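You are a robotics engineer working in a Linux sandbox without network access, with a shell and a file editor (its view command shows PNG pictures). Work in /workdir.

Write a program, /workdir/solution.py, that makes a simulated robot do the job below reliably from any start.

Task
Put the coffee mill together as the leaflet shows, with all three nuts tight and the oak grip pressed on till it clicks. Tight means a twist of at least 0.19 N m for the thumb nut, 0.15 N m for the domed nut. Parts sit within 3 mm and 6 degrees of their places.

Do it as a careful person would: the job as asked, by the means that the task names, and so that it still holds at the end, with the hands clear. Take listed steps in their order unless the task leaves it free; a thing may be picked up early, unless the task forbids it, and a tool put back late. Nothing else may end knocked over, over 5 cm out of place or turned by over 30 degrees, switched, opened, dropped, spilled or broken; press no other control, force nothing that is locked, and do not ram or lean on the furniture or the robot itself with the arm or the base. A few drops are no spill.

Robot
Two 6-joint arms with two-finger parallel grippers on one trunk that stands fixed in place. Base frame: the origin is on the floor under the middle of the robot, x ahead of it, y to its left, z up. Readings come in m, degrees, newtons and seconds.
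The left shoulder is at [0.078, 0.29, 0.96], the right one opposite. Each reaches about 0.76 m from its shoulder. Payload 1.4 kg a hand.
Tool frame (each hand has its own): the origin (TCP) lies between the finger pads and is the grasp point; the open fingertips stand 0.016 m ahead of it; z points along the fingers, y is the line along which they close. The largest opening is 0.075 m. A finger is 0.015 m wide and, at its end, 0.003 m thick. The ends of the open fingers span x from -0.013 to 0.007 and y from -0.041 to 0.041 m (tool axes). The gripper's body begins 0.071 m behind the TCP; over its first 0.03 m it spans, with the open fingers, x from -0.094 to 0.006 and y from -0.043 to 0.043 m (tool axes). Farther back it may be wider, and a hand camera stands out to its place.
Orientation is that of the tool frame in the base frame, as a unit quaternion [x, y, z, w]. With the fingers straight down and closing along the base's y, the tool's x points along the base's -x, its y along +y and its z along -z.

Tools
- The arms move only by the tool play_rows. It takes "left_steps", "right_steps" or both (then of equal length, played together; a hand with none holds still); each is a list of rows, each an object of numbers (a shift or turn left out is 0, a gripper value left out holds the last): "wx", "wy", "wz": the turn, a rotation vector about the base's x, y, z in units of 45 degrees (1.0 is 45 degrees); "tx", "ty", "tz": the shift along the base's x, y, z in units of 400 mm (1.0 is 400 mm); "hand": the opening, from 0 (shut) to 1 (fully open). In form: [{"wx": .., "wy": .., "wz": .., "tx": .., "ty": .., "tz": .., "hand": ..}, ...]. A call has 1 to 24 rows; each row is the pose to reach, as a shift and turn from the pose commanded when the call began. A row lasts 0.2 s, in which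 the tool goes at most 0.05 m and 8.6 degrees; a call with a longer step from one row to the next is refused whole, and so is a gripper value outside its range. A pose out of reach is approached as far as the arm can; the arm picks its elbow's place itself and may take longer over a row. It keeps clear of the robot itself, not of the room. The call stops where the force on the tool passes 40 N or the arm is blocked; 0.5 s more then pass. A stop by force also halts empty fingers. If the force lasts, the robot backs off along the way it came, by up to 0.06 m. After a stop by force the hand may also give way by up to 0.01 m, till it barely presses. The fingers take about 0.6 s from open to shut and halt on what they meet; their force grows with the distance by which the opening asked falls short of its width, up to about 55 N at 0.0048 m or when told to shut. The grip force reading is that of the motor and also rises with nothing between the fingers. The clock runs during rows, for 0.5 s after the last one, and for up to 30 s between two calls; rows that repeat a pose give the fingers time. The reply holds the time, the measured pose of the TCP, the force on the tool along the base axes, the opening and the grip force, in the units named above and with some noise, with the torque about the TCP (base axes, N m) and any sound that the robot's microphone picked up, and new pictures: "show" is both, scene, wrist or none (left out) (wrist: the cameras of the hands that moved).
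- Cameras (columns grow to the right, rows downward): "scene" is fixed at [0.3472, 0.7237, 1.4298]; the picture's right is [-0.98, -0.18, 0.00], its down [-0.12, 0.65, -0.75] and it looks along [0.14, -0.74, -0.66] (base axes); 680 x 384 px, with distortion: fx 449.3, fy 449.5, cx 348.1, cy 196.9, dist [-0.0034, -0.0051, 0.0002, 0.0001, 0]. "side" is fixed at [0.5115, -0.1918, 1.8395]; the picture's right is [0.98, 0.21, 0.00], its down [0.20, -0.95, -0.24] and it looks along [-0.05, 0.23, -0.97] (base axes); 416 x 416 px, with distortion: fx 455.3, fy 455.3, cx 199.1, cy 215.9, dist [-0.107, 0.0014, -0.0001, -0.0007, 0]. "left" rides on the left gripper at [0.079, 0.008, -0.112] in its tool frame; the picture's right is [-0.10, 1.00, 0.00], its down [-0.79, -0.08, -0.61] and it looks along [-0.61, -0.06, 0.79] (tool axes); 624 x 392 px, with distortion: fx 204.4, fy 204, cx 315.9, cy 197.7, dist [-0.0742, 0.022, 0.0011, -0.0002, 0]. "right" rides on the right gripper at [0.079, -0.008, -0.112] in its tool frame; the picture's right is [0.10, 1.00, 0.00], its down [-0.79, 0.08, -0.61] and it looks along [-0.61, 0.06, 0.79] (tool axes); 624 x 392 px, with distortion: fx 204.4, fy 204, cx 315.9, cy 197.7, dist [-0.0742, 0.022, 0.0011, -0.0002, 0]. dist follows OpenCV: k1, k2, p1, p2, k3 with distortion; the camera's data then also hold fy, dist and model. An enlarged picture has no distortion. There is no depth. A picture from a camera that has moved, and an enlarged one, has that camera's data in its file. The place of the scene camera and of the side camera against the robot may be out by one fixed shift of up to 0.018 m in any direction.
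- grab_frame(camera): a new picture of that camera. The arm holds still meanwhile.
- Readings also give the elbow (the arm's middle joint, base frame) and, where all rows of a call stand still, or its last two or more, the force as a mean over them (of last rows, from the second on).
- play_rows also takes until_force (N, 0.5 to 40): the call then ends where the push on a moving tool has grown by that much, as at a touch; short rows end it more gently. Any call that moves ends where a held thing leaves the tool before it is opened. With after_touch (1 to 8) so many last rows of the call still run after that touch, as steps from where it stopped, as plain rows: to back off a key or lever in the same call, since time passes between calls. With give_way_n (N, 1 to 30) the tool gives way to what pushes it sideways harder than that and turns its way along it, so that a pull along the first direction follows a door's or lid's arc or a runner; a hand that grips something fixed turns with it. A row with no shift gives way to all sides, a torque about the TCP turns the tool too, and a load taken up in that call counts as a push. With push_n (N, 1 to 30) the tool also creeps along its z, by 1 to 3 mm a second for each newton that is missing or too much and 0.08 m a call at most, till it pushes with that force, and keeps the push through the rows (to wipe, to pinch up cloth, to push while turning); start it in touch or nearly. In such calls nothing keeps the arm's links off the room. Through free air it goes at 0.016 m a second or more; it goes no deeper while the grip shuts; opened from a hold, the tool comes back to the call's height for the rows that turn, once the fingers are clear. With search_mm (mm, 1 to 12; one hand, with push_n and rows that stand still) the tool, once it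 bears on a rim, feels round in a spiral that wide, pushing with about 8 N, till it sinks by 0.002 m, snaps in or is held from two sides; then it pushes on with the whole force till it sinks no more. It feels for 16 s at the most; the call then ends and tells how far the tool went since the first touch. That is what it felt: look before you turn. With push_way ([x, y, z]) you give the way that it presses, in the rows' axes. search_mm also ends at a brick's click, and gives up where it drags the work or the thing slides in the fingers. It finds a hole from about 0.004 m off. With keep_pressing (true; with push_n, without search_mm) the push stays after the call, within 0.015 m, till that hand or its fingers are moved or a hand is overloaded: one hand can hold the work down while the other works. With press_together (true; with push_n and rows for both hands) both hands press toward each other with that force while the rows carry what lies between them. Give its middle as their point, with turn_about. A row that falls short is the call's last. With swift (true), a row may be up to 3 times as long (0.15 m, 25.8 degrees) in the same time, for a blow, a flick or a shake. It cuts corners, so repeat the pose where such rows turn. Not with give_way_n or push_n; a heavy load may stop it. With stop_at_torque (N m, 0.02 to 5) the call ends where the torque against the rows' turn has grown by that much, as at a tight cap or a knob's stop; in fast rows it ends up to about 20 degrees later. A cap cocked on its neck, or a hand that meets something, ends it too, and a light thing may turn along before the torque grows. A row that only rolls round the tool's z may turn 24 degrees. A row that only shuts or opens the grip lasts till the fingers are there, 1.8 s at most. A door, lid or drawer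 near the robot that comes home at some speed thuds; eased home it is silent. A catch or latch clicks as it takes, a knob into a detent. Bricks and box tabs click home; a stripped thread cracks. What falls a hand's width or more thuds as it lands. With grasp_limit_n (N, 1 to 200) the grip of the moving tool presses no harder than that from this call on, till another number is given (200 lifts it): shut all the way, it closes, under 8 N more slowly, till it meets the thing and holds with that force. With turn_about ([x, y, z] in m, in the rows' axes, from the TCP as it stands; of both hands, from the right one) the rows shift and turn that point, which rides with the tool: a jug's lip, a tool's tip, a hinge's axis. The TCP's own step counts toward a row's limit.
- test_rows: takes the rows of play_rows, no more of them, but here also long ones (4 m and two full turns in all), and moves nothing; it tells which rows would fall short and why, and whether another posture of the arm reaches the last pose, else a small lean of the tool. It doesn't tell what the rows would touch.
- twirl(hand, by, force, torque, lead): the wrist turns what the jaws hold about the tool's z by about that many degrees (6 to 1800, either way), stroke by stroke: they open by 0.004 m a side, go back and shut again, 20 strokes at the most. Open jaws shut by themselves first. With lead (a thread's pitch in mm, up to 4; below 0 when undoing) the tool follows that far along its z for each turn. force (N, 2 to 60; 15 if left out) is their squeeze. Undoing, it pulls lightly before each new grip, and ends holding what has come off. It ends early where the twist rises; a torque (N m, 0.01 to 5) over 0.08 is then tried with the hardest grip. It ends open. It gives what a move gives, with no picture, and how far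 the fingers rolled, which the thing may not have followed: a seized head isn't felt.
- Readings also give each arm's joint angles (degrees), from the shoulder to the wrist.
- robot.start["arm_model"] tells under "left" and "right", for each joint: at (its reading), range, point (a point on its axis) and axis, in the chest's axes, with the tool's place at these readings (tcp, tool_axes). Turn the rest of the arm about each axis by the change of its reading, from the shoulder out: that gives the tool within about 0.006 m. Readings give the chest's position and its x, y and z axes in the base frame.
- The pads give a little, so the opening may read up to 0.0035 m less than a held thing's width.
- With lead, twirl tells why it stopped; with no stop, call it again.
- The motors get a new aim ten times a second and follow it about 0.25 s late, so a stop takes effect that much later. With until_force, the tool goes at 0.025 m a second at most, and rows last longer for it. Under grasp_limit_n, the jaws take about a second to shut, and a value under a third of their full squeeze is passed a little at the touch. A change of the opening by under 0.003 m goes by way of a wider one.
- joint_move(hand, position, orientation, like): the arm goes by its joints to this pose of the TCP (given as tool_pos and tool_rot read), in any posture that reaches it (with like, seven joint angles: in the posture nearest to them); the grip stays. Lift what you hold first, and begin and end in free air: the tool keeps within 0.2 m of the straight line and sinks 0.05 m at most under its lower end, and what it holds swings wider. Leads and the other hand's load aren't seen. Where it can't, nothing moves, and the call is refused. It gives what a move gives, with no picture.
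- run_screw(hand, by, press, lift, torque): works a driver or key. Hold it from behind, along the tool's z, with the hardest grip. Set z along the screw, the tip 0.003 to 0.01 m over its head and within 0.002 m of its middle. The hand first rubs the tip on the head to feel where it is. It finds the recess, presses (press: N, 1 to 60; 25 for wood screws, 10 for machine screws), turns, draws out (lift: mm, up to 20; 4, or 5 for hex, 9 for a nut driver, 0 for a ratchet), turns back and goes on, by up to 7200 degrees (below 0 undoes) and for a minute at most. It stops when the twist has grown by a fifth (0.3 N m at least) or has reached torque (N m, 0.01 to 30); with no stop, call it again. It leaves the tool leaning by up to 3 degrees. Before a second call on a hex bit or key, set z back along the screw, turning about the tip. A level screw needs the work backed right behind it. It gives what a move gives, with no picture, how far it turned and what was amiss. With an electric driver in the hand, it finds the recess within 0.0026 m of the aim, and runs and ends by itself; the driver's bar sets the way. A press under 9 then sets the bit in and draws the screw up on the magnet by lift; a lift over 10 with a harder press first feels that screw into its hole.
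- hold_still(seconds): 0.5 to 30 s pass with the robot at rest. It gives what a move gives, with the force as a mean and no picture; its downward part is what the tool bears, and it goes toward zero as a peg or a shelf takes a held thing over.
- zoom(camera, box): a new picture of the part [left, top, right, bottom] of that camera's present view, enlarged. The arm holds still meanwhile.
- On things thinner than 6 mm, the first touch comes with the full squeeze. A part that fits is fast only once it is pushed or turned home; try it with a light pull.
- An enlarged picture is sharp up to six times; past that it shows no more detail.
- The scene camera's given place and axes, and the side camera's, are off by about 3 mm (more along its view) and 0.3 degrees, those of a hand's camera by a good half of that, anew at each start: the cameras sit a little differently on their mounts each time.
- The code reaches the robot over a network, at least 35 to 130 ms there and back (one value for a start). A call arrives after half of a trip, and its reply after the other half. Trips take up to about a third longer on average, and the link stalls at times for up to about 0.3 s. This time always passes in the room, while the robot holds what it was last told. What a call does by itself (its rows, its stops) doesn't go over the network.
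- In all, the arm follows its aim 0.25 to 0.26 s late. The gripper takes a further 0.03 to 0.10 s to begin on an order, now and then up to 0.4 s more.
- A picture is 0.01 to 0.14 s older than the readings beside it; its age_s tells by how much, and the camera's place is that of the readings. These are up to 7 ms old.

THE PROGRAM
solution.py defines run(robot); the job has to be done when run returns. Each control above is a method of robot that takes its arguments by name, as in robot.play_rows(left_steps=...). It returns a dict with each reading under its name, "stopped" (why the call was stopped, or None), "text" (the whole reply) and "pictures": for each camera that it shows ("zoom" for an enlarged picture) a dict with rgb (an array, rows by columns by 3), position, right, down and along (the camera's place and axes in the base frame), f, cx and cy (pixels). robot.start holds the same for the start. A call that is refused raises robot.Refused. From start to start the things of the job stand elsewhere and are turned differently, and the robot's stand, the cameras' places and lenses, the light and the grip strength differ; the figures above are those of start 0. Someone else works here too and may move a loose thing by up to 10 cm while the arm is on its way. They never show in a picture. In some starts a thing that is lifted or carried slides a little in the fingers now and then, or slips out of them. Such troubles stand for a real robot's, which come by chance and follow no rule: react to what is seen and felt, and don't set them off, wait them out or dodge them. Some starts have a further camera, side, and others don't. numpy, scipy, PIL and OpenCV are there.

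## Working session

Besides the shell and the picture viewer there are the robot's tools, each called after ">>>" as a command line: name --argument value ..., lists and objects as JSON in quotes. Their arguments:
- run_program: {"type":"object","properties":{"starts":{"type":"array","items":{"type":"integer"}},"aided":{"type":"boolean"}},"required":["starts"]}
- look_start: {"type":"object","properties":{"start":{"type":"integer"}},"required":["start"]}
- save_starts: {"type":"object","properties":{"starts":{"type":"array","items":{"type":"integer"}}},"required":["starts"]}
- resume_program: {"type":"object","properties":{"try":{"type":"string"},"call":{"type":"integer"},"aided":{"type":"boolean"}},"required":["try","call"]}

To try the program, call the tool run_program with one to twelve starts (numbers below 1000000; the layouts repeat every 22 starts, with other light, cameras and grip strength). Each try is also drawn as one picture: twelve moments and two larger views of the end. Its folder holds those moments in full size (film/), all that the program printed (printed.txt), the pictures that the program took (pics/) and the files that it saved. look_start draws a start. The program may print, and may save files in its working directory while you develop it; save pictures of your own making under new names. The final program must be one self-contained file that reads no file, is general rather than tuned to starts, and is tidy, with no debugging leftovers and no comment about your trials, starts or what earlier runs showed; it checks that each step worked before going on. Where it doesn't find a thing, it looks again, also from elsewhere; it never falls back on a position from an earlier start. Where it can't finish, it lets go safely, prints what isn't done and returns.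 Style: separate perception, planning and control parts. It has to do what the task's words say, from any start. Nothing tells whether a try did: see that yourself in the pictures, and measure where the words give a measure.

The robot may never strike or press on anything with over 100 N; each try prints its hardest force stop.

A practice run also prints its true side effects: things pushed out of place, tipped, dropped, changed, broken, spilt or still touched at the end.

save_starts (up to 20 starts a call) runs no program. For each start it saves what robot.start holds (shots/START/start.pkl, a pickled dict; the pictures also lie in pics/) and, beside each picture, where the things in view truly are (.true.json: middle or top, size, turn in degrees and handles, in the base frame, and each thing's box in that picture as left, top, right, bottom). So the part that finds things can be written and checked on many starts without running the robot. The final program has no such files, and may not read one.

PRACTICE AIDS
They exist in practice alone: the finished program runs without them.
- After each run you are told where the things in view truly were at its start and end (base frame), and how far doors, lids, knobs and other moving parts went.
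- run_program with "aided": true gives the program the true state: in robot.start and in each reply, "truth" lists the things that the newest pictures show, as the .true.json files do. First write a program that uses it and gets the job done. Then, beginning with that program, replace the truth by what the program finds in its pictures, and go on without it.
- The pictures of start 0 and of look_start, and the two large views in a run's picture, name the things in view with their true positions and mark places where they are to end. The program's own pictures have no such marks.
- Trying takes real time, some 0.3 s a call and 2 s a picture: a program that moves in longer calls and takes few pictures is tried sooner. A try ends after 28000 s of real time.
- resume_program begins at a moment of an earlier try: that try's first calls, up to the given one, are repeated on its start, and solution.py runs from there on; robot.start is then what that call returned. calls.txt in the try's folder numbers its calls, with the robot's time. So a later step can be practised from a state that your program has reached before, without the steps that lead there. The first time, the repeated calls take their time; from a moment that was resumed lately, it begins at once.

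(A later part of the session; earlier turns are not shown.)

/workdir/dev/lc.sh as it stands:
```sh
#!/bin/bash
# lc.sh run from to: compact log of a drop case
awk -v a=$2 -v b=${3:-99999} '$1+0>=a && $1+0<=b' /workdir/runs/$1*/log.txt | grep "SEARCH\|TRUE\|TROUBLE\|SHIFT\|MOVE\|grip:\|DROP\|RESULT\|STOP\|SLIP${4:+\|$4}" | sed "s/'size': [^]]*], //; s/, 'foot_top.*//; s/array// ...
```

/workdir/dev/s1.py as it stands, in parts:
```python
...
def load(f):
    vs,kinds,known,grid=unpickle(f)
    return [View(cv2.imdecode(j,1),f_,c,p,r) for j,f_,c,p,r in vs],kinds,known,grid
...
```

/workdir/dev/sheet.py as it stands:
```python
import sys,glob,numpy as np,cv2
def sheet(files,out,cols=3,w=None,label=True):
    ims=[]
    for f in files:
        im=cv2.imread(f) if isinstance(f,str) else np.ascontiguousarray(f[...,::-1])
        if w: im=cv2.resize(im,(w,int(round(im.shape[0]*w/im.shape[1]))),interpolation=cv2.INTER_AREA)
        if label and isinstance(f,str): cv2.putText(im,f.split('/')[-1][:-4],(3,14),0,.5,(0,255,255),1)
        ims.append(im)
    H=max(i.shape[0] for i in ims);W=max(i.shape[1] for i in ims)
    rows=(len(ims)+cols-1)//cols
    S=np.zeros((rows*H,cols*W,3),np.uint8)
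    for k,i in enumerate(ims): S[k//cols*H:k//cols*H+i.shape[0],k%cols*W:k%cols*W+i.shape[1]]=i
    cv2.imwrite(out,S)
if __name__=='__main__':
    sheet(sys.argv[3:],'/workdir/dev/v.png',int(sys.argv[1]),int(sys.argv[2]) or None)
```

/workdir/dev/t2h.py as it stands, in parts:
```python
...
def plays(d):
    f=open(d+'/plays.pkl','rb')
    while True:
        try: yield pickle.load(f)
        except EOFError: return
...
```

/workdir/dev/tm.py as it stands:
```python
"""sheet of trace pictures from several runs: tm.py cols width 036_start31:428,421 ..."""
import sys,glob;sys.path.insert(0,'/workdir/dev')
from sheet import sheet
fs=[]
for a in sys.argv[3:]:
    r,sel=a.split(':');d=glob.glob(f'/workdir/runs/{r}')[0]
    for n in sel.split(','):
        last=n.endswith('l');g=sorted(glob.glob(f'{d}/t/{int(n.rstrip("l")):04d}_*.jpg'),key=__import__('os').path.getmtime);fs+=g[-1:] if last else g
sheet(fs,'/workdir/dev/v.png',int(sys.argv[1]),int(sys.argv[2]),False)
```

```bash
cd /workdir; awk '$1+0>=1109 && $1+0<=1410' runs/041_start168/log.txt | grep "twist [-0-9.]* lag" | awk '{printf "%s ", $3} $NF>=42{print "  @" $1}'; python dev/tm.py 4 390 041_start168:1066l,1070l,1072l,1076,1106l,1137l,1162l,1187l,1224l,1280l,1332l,1357l,1388l,1394l,1400l; ls runs/041_start168/t | sed -n '/^1066/,/^1083/p' | grep jpg | tr '\n' ' '
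```

```text
0.04 0.03 -0.02 0.01 0.01 0.05 0.04 0.06 0.02 0.04 0.05 0.04 0.03 0.09   @1128
0.04 0.02 0.03 0.04 0.05 0.05 0.00 0.04 0.00 0.04 -0.02 0.04 0.01 0.05   @1159
0.02 0.04 0.01 0.04 0.03 0.06 0.02 0.05 0.04 0.03 0.05 0.03 0.02 0.01   @1184
0.00 0.02 0.03 0.03 -0.01 0.01 0.07 0.03 0.03 0.05 0.06 0.02 0.06 0.02   @1221
0.01 0.03 0.04 0.03 -0.01 0.02 0.03 0.00 0.01 0.06 0.02 0.04 0.04 0.03   @1246
0.05 0.03 0.01 -0.02 0.02 0.03 -0.01 -0.02 0.02 0.04 0.03 0.05 0.02 -0.01   @1277
0.03 0.02 0.01 0.00 0.02 0.01 0.03 0.03 0.04 0.01 0.07 -0.03 0.02 0.06   @1302
0.02 0.00 0.02 0.03 0.03 0.01 0.01 -0.01 0.03 0.02 -0.01 0.04 0.04 0.10   @1327
0.11   @1328
0.09   @1329
0.01 0.07 0.07 0.13 0.09 0.12 0.11 0.08 0.00 0.04 0.02 -0.01 0.00 0.01   @1354
0.01 -0.01 0.02 0.01 -0.02 0.04 0.02 0.02 -0.01 0.01 0.01 0.00 0.02 0.03   @1385
1066_2.jpg 1066_3.jpg 1070_4.jpg 1076_5.jpg 1076_6.jpg 1082_7.jpg 1082_8.jpg 1088_0.jpg 1088_9.jpg 1094_1.jpg 1094_2.jpg 1100_3.jpg 1100_4.jpg 1106_5.jpg 1106_6.jpg 1112_7.jpg 1112_8.jpg 1131_0.jpg 1131_9.jpg 1137_1.jpg 1137_2.jpg 1143_3.jpg 1143_4.jpg 1162_5.jpg 1162_6.jpg 1168_7.jpg 1168_8.jpg 1187_0.jpg 1187_9.jpg 1193_1.jpg 1193_2.jpg 1199_3.jpg 1199_4.jpg 1205_5.jpg 1205_6.jpg 1224_7.jpg 1224_8.jpg 1230_0.jpg 1230_9.jpg 1249_1.jpg 1249_2.jpg 1255_3.jpg 1255_4.jpg 1261_5.jpg 1261_6.jpg 1280_7.jpg 1280_8.jpg 1286_0.jpg 1286_9.jpg 1305_1.jpg 1305_2.jpg 1311_3.jpg 1311_4.jpg 1332_5.jpg 1332_6.jpg 1338_7.jpg 1338_8.jpg 1357_0.jpg 1357_9.jpg 1363_1.jpg 1363_2.jpg 1369_3.jpg 1369_4.jpg 1388_5.jpg 1388_6.jpg 1394_7.jpg 1394_8.jpg 1400_0.jpg 1400_9.jpg 1410_1.jpg 1412_2.jpg 1412_3.jpg 1416_4.jpg 1421_5.jpg 1421_6.jpg 1427_7.jpg 1427_8.jpg 1468_0.jpg 1468_9.jpg 1474_1.jpg 1474_2.jpg 
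```

View /workdir/dev/v.png

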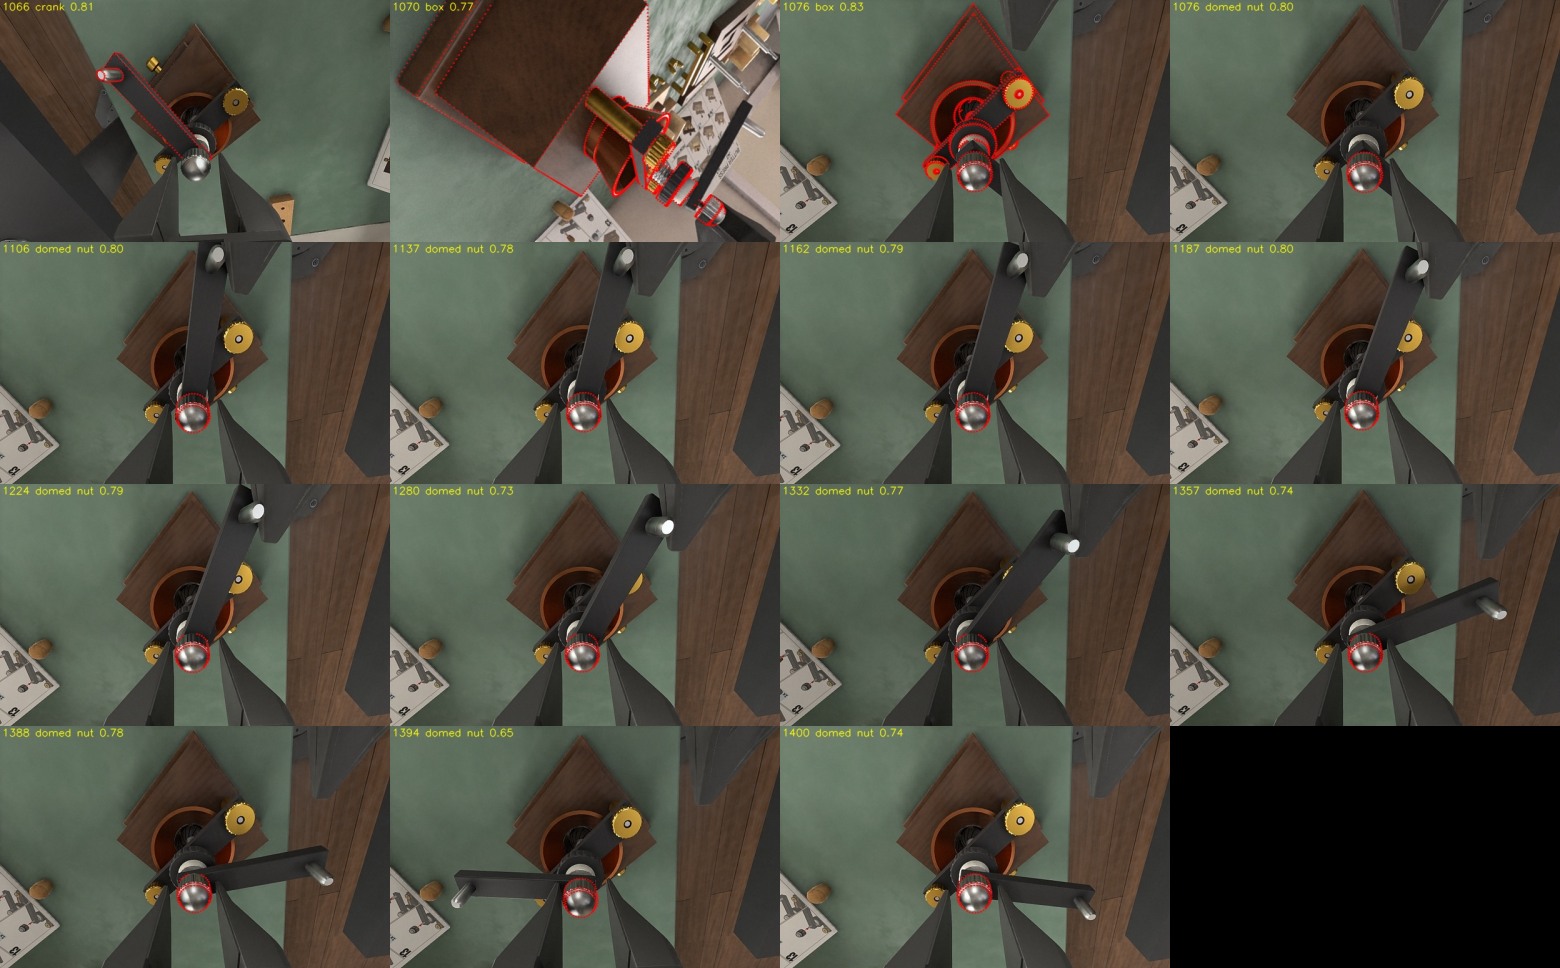

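```bash
cd /workdir; cat dev/rig.py; cat src/h_arm.py; ls runs/041_start168/film; sed -n '1105,1112p' runs/041_start168/calls.txt | cut -c1-250
```

```text
"""runs the job with debug hooks, checkpoints and (optionally) truth for the first detection"""
import sys;sys.path[:0]=['/workdir/dev','/workdir/src']
import dbg,builtins,os,pickle,time,traceback
from j_job import *
import truth
from load import true_bodies
class Counted:
    def __init__(s,robot,n=0): s.r=robot;s.n=n;s.start=robot.start;s.Refused=robot.Refused;dbg.S.robot=s
    def __getattr__(s,k):
        f=getattr(s.r,k)
        def call(**kw):
            if time.time()-T0>LIMIT[1]: log('WALL');raise KeyboardInterrupt
            s.n+=1;r=f(**kw)
            if k=='play_rows':
                with open('plays.pkl','ab') as o: pickle.dump((s.n,kw,{a:b for a,b in r.items() if a!='pictures'}),o)
            return r
        return call
REG={k:v for k,v in globals().items() if isinstance(v,(Shape,Kind))};REG.update({f'F{k}':v for k,v in FINGERS.items()});REG.update({'shape '+k.name:k.shape for k in KINDS})
REG.update({f'seat{i}':s for i,s in enumerate(SEATS)})
REG['chest']=CHEST.shape;Shape.limbs=();Shape.wires=np.zeros((0,7))
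IDS={id(v):k for k,v in REG.items()}
class P(pickle.Pickler):
    def persistent_id(s,o):
        return 'robot' if isinstance(o,Counted) else IDS.get(id(o))
def checkpoint(job):
    n=dbg.S.robot.n
    with open(f'state_{n}.pkl','wb') as f: P(f).dump(job)
    done=18-len(job.steps);log('CHECKPOINT',n,'done',done,'cpu %.0f wall %.0f'%(time.process_time(),time.time()-T0))
    SAME.append(done)
    if done>=STOP[0] or SAME.count(done)>LIMIT[0]: raise KeyboardInterrupt
STOP=[99];SAME=[];LIMIT=[6,80*60];T0=time.time()
builtins.checkpoint=checkpoint
def unpickle(path,robot=None):
    class U(pickle.Unpickler):
        def persistent_load(s,k): return robot if k=='robot' else REG[k]
    return U(open(path,'rb')).load()
def restore(robot,folder,n): return unpickle(f'/workdir/runs/{folder}/state_{n}.pkl',Counted(robot,n))
def keep_survey(shots):
    raw=[(c.arm.side,q,[(v.rgb,v.f,v.centre) for v in vs]) for c,q,vs in shots]
    pickle.dump(dict(start=dbg.S.robot.start,raw=raw),open('survey.pkl','wb'))
def true_things(shots):
    keep_survey(shots)
    B=true_bodies(truth.things(int(os.getcwd().split('start')[-1])))
    s=[b for b in B if b.kind is SPINDLE][0]
    return B+[Thing(RACK,upright([*s.pose.p[:2],TABLE],s.pose.yaw)@Pose([.05,0,0]))]
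def compare(things):
    B=true_bodies(truth.things(int(os.getcwd().split('start')[-1])));bad=[]
    for b in B:
        t=min([t for t in things if t.kind is b.kind],key=lambda t:norm(t.centre-b.centre),default=None)
        if t is None or norm(t.centre-b.centre)>.01 or (b.kind.turns<3 and abs(wrap(t.pose.yaw-b.pose.yaw,2*np.pi/b.kind.turns))>.1): bad.append((b.kind.name,t and t.centre,b.centre))
    log('FOUND',len(things),'min merit',min(t.merit for t in things),'BAD',bad)
builtins.compare=compare
def keep_views(views,kinds,known,grid):
    with open(f'search_{dbg.S.robot.n}.pkl','wb') as f: P(f).dump(([(cv2.imencode('.jpg',v.rgb,[1,97])[1],v.f,v.centre,v.pose,v.riders) for v in views],kinds,known,grid))
builtins.keep_views=keep_views
builtins.true_things=true_things;builtins.keep_survey=keep_survey
def go(robot,resume=None,stop=99,then=None):
    job=restore(robot,*resume) if resume else Job(Counted(robot));STOP[0]=stop
    try:
        (then or Job.run)(job)
    except KeyboardInterrupt: pass
    except Exception:
        t=traceback.format_exc();log(t);print(t.strip().split("\n")[-1])
def replay(run,n):
    """(view, fit) of a traced look"""
    import glob
    d=glob.glob(f'/workdir/runs/{run}*')[0];out=[]
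    for f in sorted(glob.glob(f'{d}/t/{n:04d}_*.pkl'),key=os.path.getmtime):
        png,f_,c,pose,riders,fit=unpickle(f);rgb=cv2.imdecode(png,1)
        out.append((View(rgb,f_,c,pose,riders),fit))
    return out
from g_plan import *


# ======================================================================================
# Control: one arm
# ======================================================================================

class Lost(Trouble):
    """A thing is not where it was thought to be. It may have been carried on by a shift before it fell."""

    def __init__(self, thing, shift=0, how="is not where it was"):
        super().__init__(f"the {thing.kind.name} {how}")
        self.thing, self.way = thing, (thing.centre, thing.centre + shift)


def paces(step, pace):
    """How many rows a shift and turn take."""
    return int(max(norm(step[:3]), norm(step[3:]) / (170 * DEG)) / pace) + 1


class Arm:
    """Moves an arm and takes its pictures.

    The joints trail their aims by their friction, so each aim leads its goal in the way of travel."""

    FRICTION = np.array([0.23, 0.65, 0.35, 0.15, 0.22, 0.22]) * DEG
    WIDEST = 0.075
    SHORT = "out of reach"

    def __init__(self, robot, side):
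        self.robot, self.side = robot, side
        self.calibration = Calibration(side, robot.start)
        self.model = self.calibration.arm
        self.lens = robot.start["pictures"][side]
        self.load, self.hold, self.origin, self.width = None, None, None, 0.0
        self.read(robot.start)
        self.goal = self.aim = self.q

    def read(self, reply):
        self.reply = reply
        self.q = self.model.joints(reply)
        self.opening = reply[self.side + "_opening"]
        self.force = np.array(reply[self.side + "_force"])
        self.twist = reply[self.side + "_ft_torque"][2]
        if self.load:
            if self.opening < 0.5 * self.width:
                status(self, 'SLIPPED')
                thing, self.load = self.load, None
                self.lose_aim()
                raise Lost(thing, (self.tool @ self.hold).p - thing.pose.p)
            self.load.pose = self.tool @ self.hold

    def call(self, name, **arguments):
        try:
            return getattr(self.robot, name)(**arguments)
        except self.robot.Refused as refusal:
            self.lose_aim()
            raise Trouble(f"the robot refused: {refusal}") from refusal

    @property
    def tool(self):
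        return self.calibration.tool(self.q)

    @property
    def wanted(self):
        return self.calibration.tool(self.goal)

    def station(self, degrees):
        """Joint angles that are given for the right arm, mirrored for the left."""
        return np.array(degrees) * DEG * [self.model.sign, 1, 1, 1, self.model.sign, self.model.sign]

    def between(self, a, b, pace):
        """Joint angles from a to b, in steps no longer than the pace."""
        n = max(paces(self.model.jacobian(q) @ (b - a), pace) for q in (a, (a + b) / 2, b))
        return [a + (b - a) * k / n for k in range(1, n + 1)]

    def play(self, path, opening=None, pace=0.045, rest=1, touching=False, **options):
        """Run through a list of joint goals. Returns why the robot stopped early, or None."""
        moving = np.ptp([self.goal, *path], axis=0) > 0.04 * DEG
        longest = 0.144 if options.get("swift") else 0.048
        aims, lead = [self.aim], np.zeros(6)
        for goal in path or [self.goal]:
            lead = np.sign(goal - self.goal) * self.FRICTION * moving
            if len(aims) == 1 and pace < 0.02:
                aims += self.between(self.aim, self.goal + lead, longest)
            for q in self.between(self.goal, goal, pace):
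                aims += self.between(aims[-1], q + lead, longest)
            self.goal = goal
        aims = aims[1:] + aims[-1:] * rest
        for first in range(0, len(aims), 24):
            origin, rows = self.model.forward(self.aim), []
            for self.aim in aims[first:first + 24]:
                step = origin.step_to(self.model.forward(self.aim)) / np.repeat([0.4, 45 * DEG], 3)
                rows.append(dict(zip(("tx", "ty", "tz", "wx", "wy", "wz"), step.tolist())))
                if opening is not None:
                    rows[-1]["hand"] = float(np.clip(opening / self.WIDEST, 0, 1))
            self.read(self.call("play_rows", **{self.side + "_steps": rows}, **options))
            stop = self.reply["stopped"] or (self.SHORT if self.SHORT in self.reply["text"] else None)
            if stop:
                status(self, 'STOP')
                if self.load:
                    self.wait()
                self.lose_aim()
                return stop
        if not touching:
            miss = self.q - self.goal
            self.aim = self.aim + np.where(np.abs(miss) > self.FRICTION, miss, 0.5 * miss * moving)
            self.goal = self.q
        return None

    def wait(self):
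        self.read(self.call("hold_still", seconds=1.0))

    def lose_aim(self):
        self.goal = self.aim = self.q

    def line(self, *poses, pace=0.04, **options):
        """Carry the tool along straight lines."""
        path, here = [], self.wanted
        for pose in poses:
            step = here.step_to(pose)
            n = paces(step, pace)
            path += [self.calibration.joints(here.nudged(step * k / n)) for k in range(1, n + 1)]
            here = pose
        if any(q is None for q in path):
            raise Trouble("the arm does not reach")
        return self.play(path, pace=1.1 * pace, **options)

    def settle(self, pose, within, pace):
        """Go to a pose in free air, and once or twice more if the tool comes to rest off it."""
        for _ in range(3):
            self.line(pose, pace=pace)
            if norm(self.tool.p - pose.p) < within:
                return

    def wrist_step(self, point, shift, turn):
        """The change of the wrist's joints that shifts a point sideways and turns it about the upright."""
        J = (carry(point - self.tool.p) @ self.model.jacobian(self.q))[[0, 1, 5], 3:] * [[1], [1], [0.05]]
        return np.r_[0, 0, 0, np.linalg.solve(J.T @ J + 5e-5 * np.eye(3), J.T @ [*shift[:2], 0.05 * turn])]

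    def nudge(self, point, shift, turn=0.0, **options):
        """Make a small move with the wrist, whose friction is least."""
        return self.play([self.goal + self.wrist_step(point, shift, turn)], **options)

    def grip(self, opening, force=200, touching=True):
        return self.play([], opening, touching=touching, grasp_limit_n=force)

    def view(self, picture):
        return View.of(picture, self.calibration.camera(self.q), gripper(self.tool, self.opening))

    def look(self, points=None, most=6.0):
        """A picture, enlarged to the points if there are any."""
        if points is None:
            return self.view(self.call("grab_frame", camera=self.side)["pictures"][self.side])
        size = np.array(self.lens["rgb"].shape[1::-1])
        c = self.calibration.camera(self.q).local(points)
        c = np.clip(c[:, :2] / np.maximum(c[:, 2:], 0.02), -1.6, 1.6)
        square = (c ** 2).sum(1, keepdims=True)
        k1, k2 = self.lens["dist"][:2]
        pixels = np.clip(c * (1 + k1 * square + k2 * square ** 2) * self.lens["f"] + [self.lens["cx"], self.lens["cy"]], 0, size)
        box = size * np.clip((np.ptp(pixels, axis=0) / size).max(), 1 / most, 1)
        corner = np.clip((pixels.min(0) + pixels.max(0) - box) / 2, 0, size - box)
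        return self.zoom([int(x) for x in (*corner, *(corner + box))])

    def zoom(self, box):
        return self.view(self.call("zoom", camera=self.side, box=box)["pictures"]["zoom"])
00_0s.png
01_51s.png
02_136s.png
03_234s.png
04_371s.png
05_567s.png
06_781s.png
07_1017s.png
08_1256s.png
09_1552s.png
10_1910s.png
11_2239s.png
1105 1639.1 s play_rows
1106 1639.2 s zoom
1107 1640.7 s play_rows
1108 1641.8 s play_rows
1109 1646.0 s play_rows
1110 1647.2 s play_rows
1111 1650.1 s play_rows
1112 1650.2 s zoom
```

```bash
cd /workdir; cat > dev/q1.py <<'E'
import pickle,sys,numpy as np
np.set_printoptions(precision=4,suppress=True,linewidth=200)
f=open(f'/workdir/runs/{sys.argv[1]}/plays.pkl','rb');last=None
while 1:
    try:n,kw,r=pickle.load(f)
    except EOFError:break
    if int(sys.argv[2])<=n<=int(sys.argv[3]):
        p=np.array(r['right_tool_pos']);
        if last is None or np.abs(p-last).max()>.0007 or r['stopped']: print(n,'R',p,np.array(r['right_joint angles']),r['right_force'],'L',r['left_tool_pos'],r['left_joint angles'][-1],bool(r['stopped']))
        last=p
E
python dev/q1.py 041_start168 1068 1400; cd dev; python -c "
from sheet import sheet
sheet(['/workdir/runs/041_start168/film/10_1910s.png','/workdir/runs/041_start168/film/09_1552s.png'],'/workdir/dev/v.png',2,780,False)"
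```

```text
1068 R [ 0.2681 -0.4463  1.0661] [-35.3  -4.6   0.   88.3  81.5  89.8   0.1] [-0.8, 0.0, -1.3] L [0.3969, 0.1778, 0.9594] 1.4 False
1069 R [0.3048 0.0659 0.9468] [ 49.2   8.4   0.  147.8 -53.7  84.   56.9] [0.3, -0.1, -0.1] L [0.397, 0.178, 0.9594] 1.4 False
1071 R [0.3414 0.1119 0.9396] [ 49.6  20.3   0.  134.6 -53.2  84.5  56.7] [-0.1, -0.5, 0.6] L [0.3971, 0.178, 0.9594] 1.4 False
1072 R [0.3399 0.1122 0.9352] [ 50.   20.7   0.  134.8 -53.2  85.2  56.8] [0.8, 0.2, 1.2] L [0.3972, 0.178, 0.9594] 1.4 False
1073 R [0.3389 0.1095 0.9333] [ 49.8  20.4   0.  135.3 -53.   84.9  56.6] [0.7, 1.0, 0.1] L [0.3972, 0.1781, 0.9594] 1.4 False
1109 R [0.3325 0.1119 0.9363] [ 50.   20.1   0.  135.5 -53.4  83.1  56.6] [-0.4, -0.1, 0.5] L [0.3835, 0.1807, 0.9555] 1.8 True
1128 R [0.3316 0.1121 0.9362] [ 50.   20.1   0.  135.6 -53.4  82.9  56.6] [-1.2, -0.7, 1.3] L [0.3965, 0.1757, 0.9536] 54.7 False
1140 R [0.3285 0.1139 0.9368] [ 50.2  20.    0.  135.6 -53.4  82.4  56.6] [0.0, 1.0, -0.2] L [0.3981, 0.1764, 0.9547] 50.1 True
1165 R [0.3245 0.1156 0.9366] [ 50.4  20.    0.  135.6 -53.4  81.5  56.6] [0.7, 0.3, -0.3] L [0.3964, 0.1755, 0.9542] 49.2 True
1196 R [0.3249 0.116  0.9391] [ 50.3  20.    0.  135.7 -54.1  81.3  56.6] [-0.2, -0.6, 1.3] L [0.3955, 0.1758, 0.9554] -91.2 False
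1202 R [0.3226 0.1171 0.9399] [ 50.5  20.    0.  135.7 -54.2  80.9  56.7] [0.9, -0.1, 0.3] L [0.395, 0.1748, 0.9521] 47.1 True
1227 R [0.3196 0.1188 0.941 ] [ 50.7  20.    0.  135.7 -54.5  80.1  56.7] [-0.7, -0.8, 0.6] L [0.397, 0.1757, 0.9528] 49.6 True
1252 R [0.3196 0.1194 0.9438] [ 50.6  20.    0.  135.6 -55.   79.9  56.7] [-1.2, -0.1, 1.4] L [0.3956, 0.1761, 0.9535] -91.6 False
1258 R [0.3162 0.1214 0.9448] [ 50.9  20.    0.  135.6 -55.3  79.3  56.8] [-0.5, 0.3, 0.1] L [0.398, 0.1759, 0.9512] 48.9 True
1283 R [0.3137 0.1229 0.9468] [ 51.   20.    0.  135.6 -55.6  78.7  56.8] [-0.8, -0.8, -0.5] L [0.3975, 0.1761, 0.9507] 46.4 True
1308 R [0.3116 0.1247 0.9486] [ 51.2  20.    0.  135.5 -55.9  78.1  56.8] [0.6, -0.4, 0.7] L [0.3978, 0.1761, 0.951] 45.2 True
1329 R [0.3098 0.1253 0.9496] [ 51.2  19.9   0.  135.5 -56.1  77.6  56.8] [-0.7, 0.7, 0.2] L [0.4001, 0.1774, 0.9511] 49.2 False
1335 R [0.308  0.1261 0.9498] [ 51.3  19.9   0.  135.5 -56.2  77.2  56.9] [0.2, -0.1, -0.1] L [0.3982, 0.1769, 0.9536] 68.5 True
1342 R [0.3073 0.1263 0.9499] [ 51.3  19.9   0.  135.5 -56.3  77.   56.9] [0.0, 0.0, -0.1] L [0.398, 0.1765, 0.9519] 89.3 False
1343 R [0.3064 0.1269 0.9506] [ 51.4  19.9   0.  135.5 -56.3  76.8  56.9] [-0.8, 0.5, 0.1] L [0.3981, 0.1767, 0.9519] 86.6 False
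1344 R [0.3054 0.1273 0.9511] [ 51.5  19.9   0.  135.5 -56.5  76.6  56.9] [0.1, 0.0, 0.5] L [0.3977, 0.1755, 0.952] 83.8 False
1346 R [0.3039 0.128  0.9516] [ 51.6  19.9   0.  135.5 -56.5  76.3  56.9] [-0.5, 1.0, 0.4] L [0.3973, 0.1753, 0.9519] 77.9 False
1348 R [0.3027 0.1286 0.9521] [ 51.6  19.9   0.  135.5 -56.7  76.1  57. ] [-1.0, -0.3, 0.5] L [0.3971, 0.1752, 0.9518] 71.8 False
1352 R [0.3054 0.1281 0.9525] [ 51.6  19.9   0.  135.5 -56.7  76.9  57. ] [-0.3, 0.0, 0.0] L [0.3963, 0.1758, 0.9519] 59.7 False
1366 R [0.3029 0.1287 0.953 ] [ 51.6  19.9   0.  135.5 -56.8  76.2  57. ] [0.1, -0.3, -0.7] L [0.3956, 0.1775, 0.9523] -39.2 True
1374 R [0.3024 0.1287 0.953 ] [ 51.6  19.9   0.  135.5 -56.8  76.   57. ] [0.0, -1.1, 0.1] L [0.398, 0.1767, 0.953] 86.0 False
```

View /workdir/dev/v.png

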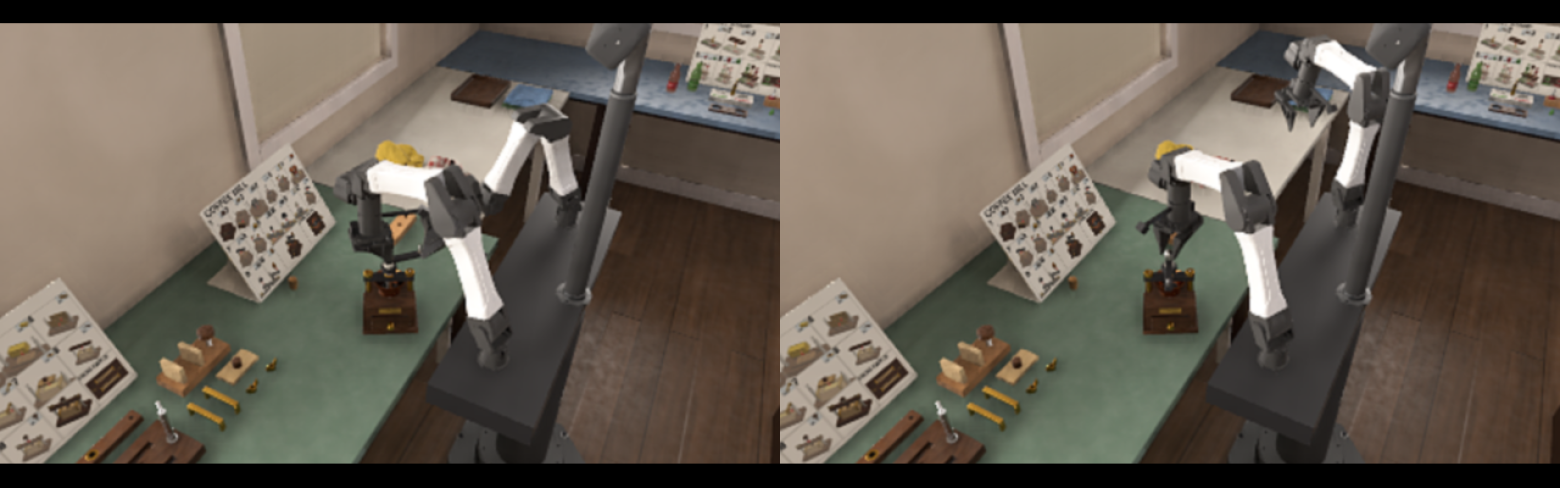

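```bash
cd /workdir; dev/lc.sh 041_start158 225 1440 'SEATED\|lift:\|novel' | sed 's/: t[0-9]* / /' | head -150
```

```text
226 SHIFT thumb nut 5.76 left rake [0.76 0.06 0.74] [0.68 0.08 0.74] lean 58.00 tilt 0.00
240 TROUBLE the thumb nut lost 
258 novel [0.76 0.06 0.75] [0.72, 0, 0.73, 21, 0.61, 90, 0.74, 162]
258 novel [0.5 -0.17 0.75] []
258 SEARCH 4 [thumb nut, [0.76, 0.06, 0.74], 0.85, 3]
258 SHIFT thumb nut 6.80 left rake [0.76 0.06 0.74] [0.69 0.08 0.74] lean 58.00 tilt 0.00
273 TROUBLE the thumb nut lost 
291 novel [0.76 0.06 0.75] [0.72, 0, 0.73, 26, 0.62, 90, 0.75, 164]
291 novel [0.5 -0.17 0.75] []
291 SEARCH 4 [thumb nut, [0.76, 0.06, 0.74], 0.81, 5]
291 SHIFT thumb nut 7.73 left rake [0.76 0.06 0.74] [0.68 0.08 0.74] lean 58.00 tilt 0.00
304 MOVE spacer 1.62 left [0.47 0.29 0.74] lean 0.19
312 grip open 13.8 
313 lift open 13.8 
331 SEATED spacer [-0.42 0.95 -0.07 0.35 0.35 0.]
331 MOVE spacer 1.67 left [0.44 0.03 0.74] lean 10.15
339 grip open 13.8 
340 lift open 13.5 
358 SEATED spacer [-0.21 -0.2 0.07 0.04 0.06 0.]
358 MOVE hopper 0.53 left [0.52 0.4 0.74] lean 27.90
365 grip open 4.5 
366 lift open 4.5 
384 SEATED hopper [0.47 0.86 0.35 0.47 0.04 -0.]
384 MOVE bridge 2.98 right [0.5 -0.17 0.74] lean 39.84
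391 grip open 23.7 
392 lift open 23.7 
447 SEATED bridge [0.86 -0.89 0.39 0.82 0.01 -0.07]
447 MOVE thumb nut 1.52 left [0.68 0.08 0.74] lean 50.38
460 grip open 9.9 
462 TROUBLE the thumb nut lost 
479 novel [0.76 0.06 0.75] [0.72, 0, 0.74, 18, 0.63, 90, 0.76, 162]
479 novel [0.37 0.09 0.75] []
479 novel [0.44 0.1 0.75] []
479 SEARCH 4 [thumb nut, [0.76, 0.06, 0.74], 0.81, 4]
479 MOVE thumb nut 1.98 right [0.66 -0.04 0.74] lean 50.39
486 grip open 23.4 
487 lift open 23.1 
505 SEATED thumb nut [-0.27 -0.23 6.51 0.35 -0.16 0.]
624 STOP open 23.4 stopped in row 8 left hand: the torque grew by the amount asked; the commanded pose is now the measu
646 SHIFT thumb nut 6.09 left rake [0.76 0.06 0.74] [0.68 0.08 0.74] lean 62.00 tilt 0.00
659 MOVE thumb nut 2.09 left [0.68 0.09 0.74] lean 50.01
671 grip open 21.0 
672 SLIPPED open 0.0 
672 TROUBLE the thumb nut lost 
689 novel [0.74 0.06 0.75] [0.73, 0, 0.74, 28, 0.64, 90, 0.76, 163]
689 novel [0.44 0.11 0.75] []
689 novel [0.37 0.09 0.75] []
689 SEARCH 4 [thumb nut, [0.75, 0.06, 0.74], 0.87, 175]
689 SHIFT thumb nut 6.17 left rake [0.75 0.06 0.75] [0.68 0.1 0.75] lean 58.00 tilt 180.00
706 TROUBLE the thumb nut lost 
723 novel [0.73 0.08 0.75] [0.73, 0, 0.76, 33, 0.66, 90, 0.76, 161]
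723 novel [0.44 0.1 0.75] []
723 novel [0.37 0.09 0.75] []
723 SEARCH 4 [thumb nut, [0.73, 0.08, 0.74], 0.79, 5]
723 SHIFT thumb nut 4.39 left rake [0.73 0.08 0.74] [0.65 0.1 0.74] lean 54.00 tilt 0.00
736 TROUBLE the thumb nut lost 
754 novel [0.72 0.08 0.75] [0.7, 0, 0.75, 35, 0.65, 90, 0.75, 156]
754 novel [0.33 0.17 0.75] []
754 novel [0.44 0.11 0.75] []
754 SEARCH 4 [thumb nut, [0.72, 0.07, 0.75], 0.72, 4]
754 SHIFT thumb nut 3.53 left rake [0.72 0.07 0.74] [0.65 0.11 0.74] lean 54.00 tilt 0.00
766 MOVE thumb nut 1.00 left [0.66 0.11 0.74] lean 40.01
772 grip open 23.7 
773 lift open 23.7 
793 SEATED thumb nut [-0.86 0.36 5.88 -0.05 0.69 0.]
875 STOP open 23.4 stopped in row 17 left hand: the torque grew by the amount asked; the commanded pose is now the mea
909 MOVE spring 1.68 left [0.33 -0.06 0.74] lean 10.69
917 grip open 18.0 
918 lift open 17.1 
936 SEATED spring [-1.09 -1.15 5.71 0.09 -1.21 0.01]
936 TROUBLE the spring is not in its place 
936 MOVE grind wheel 0.08 left [0.35 0.02 0.74] lean 10.06
944 grip open 41.1 
945 lift open 41.1 
963 SEATED grind wheel [0.85 0.11 0.74 -0.5 0.17 -0.02]
963 MOVE collar 1.68 left [0.29 -0.09 0.74] lean 10.14
972 grip open 25.2 
973 lift open 24.9 
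992 SEATED collar [0.65 -0.03 1.31 -0.19 0.69 -0.]
995 MOVE crank 1.07 right [0.52 -0.01 0.74] lean 39.58
1003 grip open 18.3 
1004 SLIPPED open 0.0 
1004 TROUBLE the crank lost 
1005 STOP open 0.0 stopped in row 2 right hand: the held thing left the tool; the commanded pose is now the measured o
1005 TROUBLE the right arm was stopped: stopped in row 2 right hand: the held thing left the tool; the commanded pose is now 
1021 novel [0.51 -0.03 0.75] [0.72, 0, 0.7, 36, 0.56, 180, 0.67, 135, 0.36, 90, 0.55, 108, 0.21, 90, 0.66, 79, 0.62, 90, 0.7,
1021 SEARCH 4 [crank, [0.5 , -0.03, 0.76], 0.42, 28]
1043 novel [0.51 -0.03 0.75] [0.61, 0, 0.61, 5, 0.46, 180, 0.59, 151, 0.18, 90, 0.62, 14, -0.1, 90, 0.59, 147, 0.64, 90, 0.68
1043 novel [0.72 0.14 0.84] [0.0, 0, 0.31, 95, 0.13, 180, 0.3, 86, 0.18, 90, 0.21, 100, 0.28, 90, 0.3, 88, 0.0, 90, 0.3, 89, 
1043 novel [0.8 0.1 0.76] [0.0, 0, 0.24, 79, 0.12, 180, 0.24, 80, 0.14, 90, 0.17, 73, 0.22, 90, 0.24, 83, 0.0, 90, 0.24, 83, 
1043 SEARCH 9 [crank, [0.5 , -0.04, 0.76], 0.68, 1]
1043 MOVE crank 1.06 right [0.52 -0.01 0.74] lean 39.58
1051 grip open 18.3 
1052 lift open 18.3 
1079 SEATED crank [-0.1 0.13 0.68 0.34 9.2 0.4]
1079 MOVE domed nut 0.81 left [0.43 -0.06 0.74] lean 20.89
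1088 grip open 23.4 
1089 lift open 23.4 
1091 SLIPPED open 0.3 stopped in row 9 left hand: the held thing left the tool; the commanded pose is now the measured
1091 TROUBLE the domed nut lost 
1108 novel [0.37 -0.14 0.75] [0.47, 0, 0.47, 8, 0.36, 90, 0.46, 4, 0.44, 180, 0.48, 163]
1108 novel [0.45 -0.19 0.75] [0.2, 0, 0.21, 18, 0.2, 90, 0.21, 167, 0.21, 180, 0.22, 162]
1108 novel [0.55 0.08 0.75] [0.15, 0, 0.17, 43, 0.16, 90, 0.17, 129, 0.17, 180, 0.17, 171]
1108 SEARCH 4 [domed nut, [0.37, -0.14, 0.75], 0.58, 1]
1130 novel [0.37 -0.14 0.75] [0.38, 0, 0.4, 16, 0.35, 90, 0.38, 105, 0.36, 180, 0.4, 129]
1130 novel [0.45 -0.19 0.75] [0.25, 0, 0.25, 4, 0.22, 90, 0.24, 152, 0.23, 180, 0.24, 120]
1130 novel [0.55 0.08 0.75] [0.2, 0, 0.23, 23, 0.26, 90, 0.26, 84, 0.23, 180, 0.25, 163]
1130 SEARCH 9 [domed nut, [0.37, -0.14, 0.75], 0.58, 1]
1192 novel [0.37 -0.14 0.75] [0.46, 0, 0.47, 12, 0.43, 90, 0.46, 77, 0.43, 180, 0.46, 113]
1192 novel [0.45 -0.19 0.75] [0.16, 0, 0.16, 2, 0.11, 90, 0.12, 96, 0.11, 180, 0.14, 127]
1192 novel [0.72 0.14 0.84] [-0.04, 0, -0.0, 54, -0.0, 90, -0.0, 53, -0.0, 180, -0.0, 134]
1192 SEARCH 24 [domed nut, [0.37, -0.14, 0.75], 0.62, 2]
1192 MOVE domed nut 0.81 left [0.37 -0.14 0.74] lean 20.89
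1201 grip open 24.3 
1202 lift open 24.0 
1238 TROUBLE the domed nut lost 
1255 novel [0.52 0.51 0.84] [-1.0, 0, -0.99, 68, -1.0, 90, -0.99, 66, -1.0, 180, -1.0, 168]
1255 novel [0.56 0.54 0.75] [-0.08, 0, -0.02, 70, -0.07, 90, -0.0, 123, -0.05, 180, -0.01, 161]
1255 novel [0.56 0.09 0.75] [0.21, 0, 0.23, 66, 0.19, 90, 0.23, 117, 0.22, 180, 0.23, 141]
1255 SEARCH 4 []
1277 novel [0.8 0.1 0.77] [-0.0, 0, 0.09, 54, 0.05, 90, 0.09, 58, 0.07, 180, 0.08, 134]
1277 novel [0.72 0.14 0.84] [-0.05, 0, -0.0, 58, -0.0, 90, -0.0, 63, -0.0, 180, -0.0, 64]
1277 novel [0.48 0.62 0.84] [-0.6, 0, -0.55, 63, -0.57, 90, -0.55, 65, -0.56, 180, -0.56, 123]
1277 SEARCH 9 []
1339 novel [0.72 0.15 0.84] [-0.05, 0, -0.0, 53, -0.0, 90, -0.0, 52, -0.01, 180, -0.0, 135]
1339 novel [0.45 -0.19 0.75] [0.16, 0, 0.16, 1, 0.12, 90, 0.13, 112, 0.11, 180, 0.14, 92]
1339 novel [0.55 0.08 0.77] [0.12, 0, 0.14, 29, 0.12, 90, 0.14, 127, 0.11, 180, 0.13, 132]
1339 SEARCH 24 []
1355 novel [0.52 0.51 0.84] [-1.0, 0, -0.99, 66, -1.0, 90, -0.99, 66, -1.0, 180, -0.99, 71]
1355 novel [0.56 0.54 0.75] [-0.15, 0, -0.1, 67, -0.1, 90, -0.1, 87, -0.11, 180, -0.09, 133]
1355 novel [0.55 0.09 0.75] [0.19, 0, 0.21, 34, 0.18, 90, 0.22, 121, 0.21, 180, 0.22, 117]
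1355 SEARCH 4 []
1377 novel [0.8 0.1 0.77] [-0.02, 0, 0.09, 55, 0.04, 90, 0.08, 58, 0.07, 180, 0.07, 136]
1377 novel [0.72 0.14 0.84] [-0.04, 0, -0.0, 61, -0.0, 90, -0.0, 57, -0.0, 180, -0.0, 144]
1377 novel [0.49 0.62 0.84] [-0.67, 0, -0.67, 72, -0.67, 90, -0.67, 69, -0.67, 180, -0.67, 137]
1377 SEARCH 9 []
1439 novel [0.72 0.15 0.84] [-0.04, 0, -0.0, 56, -0.0, 90, -0.0, 57, -0.0, 180, -0.0, 138]
1439 novel [0.45 -0.19 0.75] [0.16, 0, 0.16, 2, 0.11, 90, 0.12, 102, 0.1, 180, 0.14, 110]
1439 novel [0.55 0.08 0.77] [0.14, 0, 0.17, 29, 0.14, 90, 0.16, 128, 0.13, 180, 0.15, 144]
1439 SEARCH 24 []
1439 TROUBLE the domed nut is nowhere to be seen 
```

```bash
cd /workdir; awk '$1+0>=1201 && $1+0<=1239' runs/041_start158/log.txt | cut -c1-150| sed 's/  */ /g' ; grep -n "heard" runs/041_start158/log.txt | cut -c1-30,100-220 | tail; awk '$1+0>=226 && $1+0<=241 || $1+0>=291 && $1+0<=304 || $1+0>=447 && $1+0<=462 || $1+0>=909 && $1+0<=936' runs/041_start158/log.txt | cut -c1-130| sed 's/  */ /g' | grep -v colour
```

```text
1201 grip: t1757 short [-1.9 0.7 -1.1 0.2 0.3 -0.1] F [ 1. -2. 2.] open 24.3 
1202 lift: t1759 short [0. 0. 0. 0. 0. 0.] F [-0. -1. -2.] open 24.0 
1203 see domed nut q0.67 n68 d [ 1.1 -0.6 -1.8 -0.8 -1. 0.1]
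1204 travel: t1762 short [0. 0. 0. 0. 0. 0.] F [ 1. -0. -0.] open 24.0 
1205 see box q0.55 n882 d [-4.2 2.7 2.1 -0.2 0.1 0.7]
1206 see domed nut q0.66 n69 d [ 0.1 -0. -0.1 0.2 0. -0. ]
1207 travel: t1767 short [0. 0. 0. 0. 0. 0.] F [-1. -1. 1.] open 75.0 
1208 see box q0.58 n794 d [ 2.2 -2. 0.1 0.2 0.1 -0.1]
1208 see both q0.48 n100 d [-3. 1. 1.3 1.2 -1. 0. ]
1209 see domed nut q0.68 n67 d [-0.1 -0.3 0. -1. 0.1 0.1]
1210 see box q0.59 n791 d [ 2.2 -2.2 0.2 0.1 0.1 -0.1]
1210 see both q0.47 n100 d [-3.1 0.6 0.5 0.1 0.1 0. ]
1213 see box q0.56 n916 d [-0.1 -0.3 0.1 -0.1 -0.1 -0.1]
1213 miss [ 0.72 -0. -0.41 -0.22 -0.12 -0.1 ]
1214 miss [ 0.6 0.39 -0.26 -0.38 -0.03 -0.02]
1215 miss [ 0.73 0.69 -0.35 -0.46 0.02 0.05]
1216 miss [ 0.65 0.61 -0.36 -0.46 0.03 0.04]
1217 miss [-1.65 -0.19 -0.26 -0.73 0.58 -0.13]
1218 miss [-0.05 -0.14 0.72 -0.52 0.17 -0.01]
1219 gate -1.3 at [-0. -0.16]: t1779 short [ 0.3 0.2 -6.7 -0.1 0.1 0.1] F [-1. 1. 6.] open 24.0 
1222 see box q0.56 n891 d [-0.4 0.2 -0.5 -0.1 0.1 0. ]
1223 see domed nut q0.62 n67 d [ 2.6 -1.1 -0.9 -2. 1.9 -0.1]
1224 see box q0.58 n784 d [ 3.6 -1.5 0.1 0.2 0.2 -0.1]
1224 see both q0.50 n102 d [ 4.1 -1.3 -2.8 0.3 0.9 -0. ]
1225 see domed nut q0.65 n67 d [ 2.8 -1.1 -1. -2.1 1.9 0. ]
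1226 see box q0.57 n783 d [ 3.6 -1.6 0.1 0.2 0.2 -0.1]
1226 see both q0.51 n102 d [ 3.9 -1.2 -2.7 -0.2 1.3 -0. ]
1226 miss [-9.02 1.86 4.53 1.6 -2.56 -0.17]
1227 miss [ 1.5 -0.31 -0.31 0.09 -0.48 0.34]
1228 miss [-0.43 -1.3 -0.33 -0.04 -0.11 -0.06]
1229 miss [-0.26 -0. -0.47 0.37 -0.17 -0.31]
1230 gate -4.1 at [0.61 0.43]: t1789 short [-0. 0.6 -3.9 0.1 0.2 0.1] F [0. 1. 4.] open 24.0 
1231 home 1.8: t1790 short [-0.4 -0.3 -4.8 0.1 0.3 -0. ] F [-0. 0. 3.] open 24.0 
1234 see box q0.54 n959 d [ 0.9 -1.2 -0.3 0.3 -0. -0.9]
1235 see domed nut q0.24 n76 d [-0.6 -0.8 0.1 -0.2 -0.8 -0. ]
1236 see box q0.57 n773 d [ 3.3 -3.1 1.5 -0.2 0.1 0.5]
1237 see domed nut q0.36 n76 d [ -2.4 -0.1 -13. 0. -0.4 0. ]
1238 see box q0.56 n774 d [ 3.4 -2.8 1.4 -0.1 0.1 0.5]
1238 TROUBLE the domed nut is not where it was 
1238 CHECKPOINT 1238 done 15 cpu 298 wall 3883
1239 travel: t1797 short [0. 0. 0. 0. 0. 0.] F [-0. -1. -1.] open 33.0 
226 see spacer q0.83 n58 d [ 0.7 -1.9 2. 0. 0.1 -0. ]
226 SHIFT thumb nut 5.76 left rake [0.76 0.06 0.74] [0.68 0.08 0.74] lean 58.00 tilt 0.00
227 travel: t331 short [0. 0. 0. 0. 0. 0.] F [-2. 1. 1.] open 0.0 
228 see thumb nut q0.71 n69 d [-3.6 -0.6 0.9 -0.4 0.3 0. ]
230 see thumb nut q0.70 n71 d [ 0. -0. -0.1 -0.1 0. 0. ]
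234 pressed: t338 short [ -3.6 2.1 -11.9 0.5 1.5 -0.1] F [-2. 0. 1.] open 0.0 
235 raked: t342 short [-2.6 0.4 -3. 0.4 0.4 -0.2] F [ 1. -0. -0.] open 0.0 
237 see thumb nut q0.18 n47 d [ 4.1 6.7 1.6 -0.1 0.2 -0.3]
239 see thumb nut q0.20 n47 d [ 5.4 6.3 1.3 -0.1 -0. 0.7]
240 TROUBLE the thumb nut is not where it was 
240 CHECKPOINT 240 done 5 cpu 163 wall 1365
291 novel [0.76 0.06 0.75] [(0.72, 0), (0.73, 26), (0.62, 90), (0.75, 164)]
291 novel [ 0.5 -0.17 0.75] []
291 SEARCH ['thumb nut'] [0.68 0.08 0.68 0.08] 4 [('thumb nut', array([0.76, 0.06, 0.74]), 0.81, 5)]
291 SHIFT thumb nut 7.73 left rake [0.76 0.06 0.74] [0.68 0.08 0.74] lean 58.00 tilt 0.00
292 travel: t430 short [0. 0. 0. 0. 0. 0.] F [-0. -0. 1.] open 75.0 
293 travel: t435 short [0. 0. 0. 0. 0. 0.] F [-2. 0. 1.] open 0.0 
294 see thumb nut q0.74 n73 d [-6.6 2.3 0.2 -0.3 0.1 0. ]
296 see thumb nut q0.67 n29 d [-0.6 1.1 2.6 -0.6 -0. 0. ]
298 pressed: t440 short [ -2.3 1.9 -11.3 0.4 1.3 0.4] F [1. 0. 1.] open 0.0 
299 raked: t444 short [-1.6 2. -3.3 0.2 0.5 0.1] F [ 0. 0. -0.] open 0.0 
301 see thumb nut q0.18 n72 d [ 0.3 0.2 -0.8 -0.1 0. -0.1]
303 see thumb nut q0.31 n68 d [ 42.4 -16.9 3.1 -0. 0.3 -1.4]
304 MOVE spacer 1.62 left [0.47 0.29 0.74] lean 0.19
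447 see box q0.72 n628 d [-2.2 3.9 1.9 -0.1 0.2 0.1]
447 see both q0.78 n298 d [ 0. -0.1 -0. -0.3 -0.2 0.1]
447 SEATED bridge [ 0.86 -0.89 0.39 0.82 0.01 -0.07]
447 CHECKPOINT 447 done 9 cpu 193 wall 1927
447 MOVE thumb nut 1.52 left [0.68 0.08 0.74] lean 50.38
448 travel: t651 short [0. 0. 0. 0. 0. 0.] F [0. 0. 1.] open 31.8 
449 travel: t655 short [0. 0. 0. 0. 0. 0.] F [0. 0. 1.] open 36.9 
450 see thumb nut q0.23 n60 d [ 6.4 8.8 1.5 -0.1 -0.2 -0.1]
452 see thumb nut q0.39 n59 d [39.6 -2.2 4.5 0.5 0. -1.8]
455 see thumb nut q0.21 n58 d [ 0.2 1.1 0.7 0.1 0. -0. ]
457 see thumb nut q0.31 n59 d [14.5 11.9 -0.6 0.2 0.1 0.1]
459 off [ 0.08 0.26 -0.55]
460 grip: t667 short [-1.2 -0.9 -0.1 0.2 -0. -0.3] F [-1. 0. -0.] open 9.9 
462 TROUBLE the thumb nut is not where it was 
462 CHECKPOINT 462 done 9 cpu 194 wall 1951
909 CHECKPOINT 909 done 11 cpu 237 wall 3158
909 MOVE spring 1.68 left [ 0.33 -0.06 0.74] lean 10.69
910 travel: t1371 short [0. 0. 0. 0. 0. 0.] F [ 0. -1. -0.] open 29.7 
911 see spring q0.66 n37 d [-0.9 2.8 -0.3 -0.4 0.2 0.1]
913 see spring q0.65 n39 d [ 1.7 0.5 -0.5 -0.2 0.1 -0. ]
916 off [4.58 2.08 3.31]
917 grip: t1378 short [-1.4 0. 0.5 0.3 0.1 -0.1] F [ 1. -1. 1.] open 18.0 
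918 lift: t1380 short [0. 0. 0. 0. 0. 0.] F [0. 0. 0.] open 17.1 
919 see spring q0.67 n37 d [-1.3 0.7 0.8 0.9 -1.2 0.1]
920 travel: t1383 short [0. 0. 0. 0. 0. 0.] F [0. 0. 0.] open 17.1 
921 see box q0.57 n1066 d [ 0.9 -1.3 -1.2 -0.4 0.7 0.3]
922 see spring q0.69 n37 d [-0.3 0.2 0.4 0.7 -0.5 0.1]
923 travel: t1388 short [0. 0. 0. 0. 0. 0.] F [ 0. -0. 0.] open 74.7 
924 see box q0.59 n742 d [ 1.8 -1.2 1. 0.3 -0.3 -0. ]
924 see both q0.62 n51 d [-1.3 0.7 2.1 -1.2 0.4 -0. ]
924 SLID [ 7.38 -1.04 0.73 -1. 0. -0.06]
925 miss [-0.2 0.06 1.52 0.14 -0.21 -0.06]
927 see box q0.56 n1011 d [-0.7 0.1 0.1 0.1 -0. -0.1]
927 miss [-0.67 1.49 -0.76 0.19 -0.12 0.24]
928 miss [ 0.69 -0.05 -0.16 -0.19 -0.49 0.15]
929 miss [ 0.3 -0.27 -0.06 -0.3 -0.38 -0.08]
930 gate -10.0 at [ 0.01 -0.06]: t1397 short [-0.3 0.3 2. 0. -0.2 0. ] F [-0. -0. 0.] open 17.1 
931 home -0.2: t1399 short [-0.2 -0.7 -2.7 0. -0.2 -0.1] F [ 1. -1. 5.] open 17.1 
934 see box q0.53 n1055 d [-0.9 0.9 0.1 -0.3 0.2 -0.9]
935 see spring q0.77 n28 d [ 0.4 -0.1 1.6 -0. -0.3 0. ]
936 see box q0.49 n749 d [ 4.2 -2.3 -0.4 0.2 -0.2 0.7]
936 see both q0.59 n50 d [-1.6 1.2 4.1 -1.2 0.1 -0. ]
936 SEATED spring [-1.09 -1.15 5.71 0.09 -1.21 0.01]
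936 TROUBLE the spring is not in its place 
936 CHECKPOINT 936 done 11 cpu 239 wall 3217
936 CHECKPOINT 936 done 12 cpu 239 wall 3217
936 MOVE grind wheel 0.08 left [0.35 0.02 0.74] lean 10.06
```

```bash
cd /workdir; python dev/tm.py 4 390 041_start158:1205,1206,1208,1213,1222,1223,1224,1234,1235,1236,301,303,450,452
```

```text
(no output)
```

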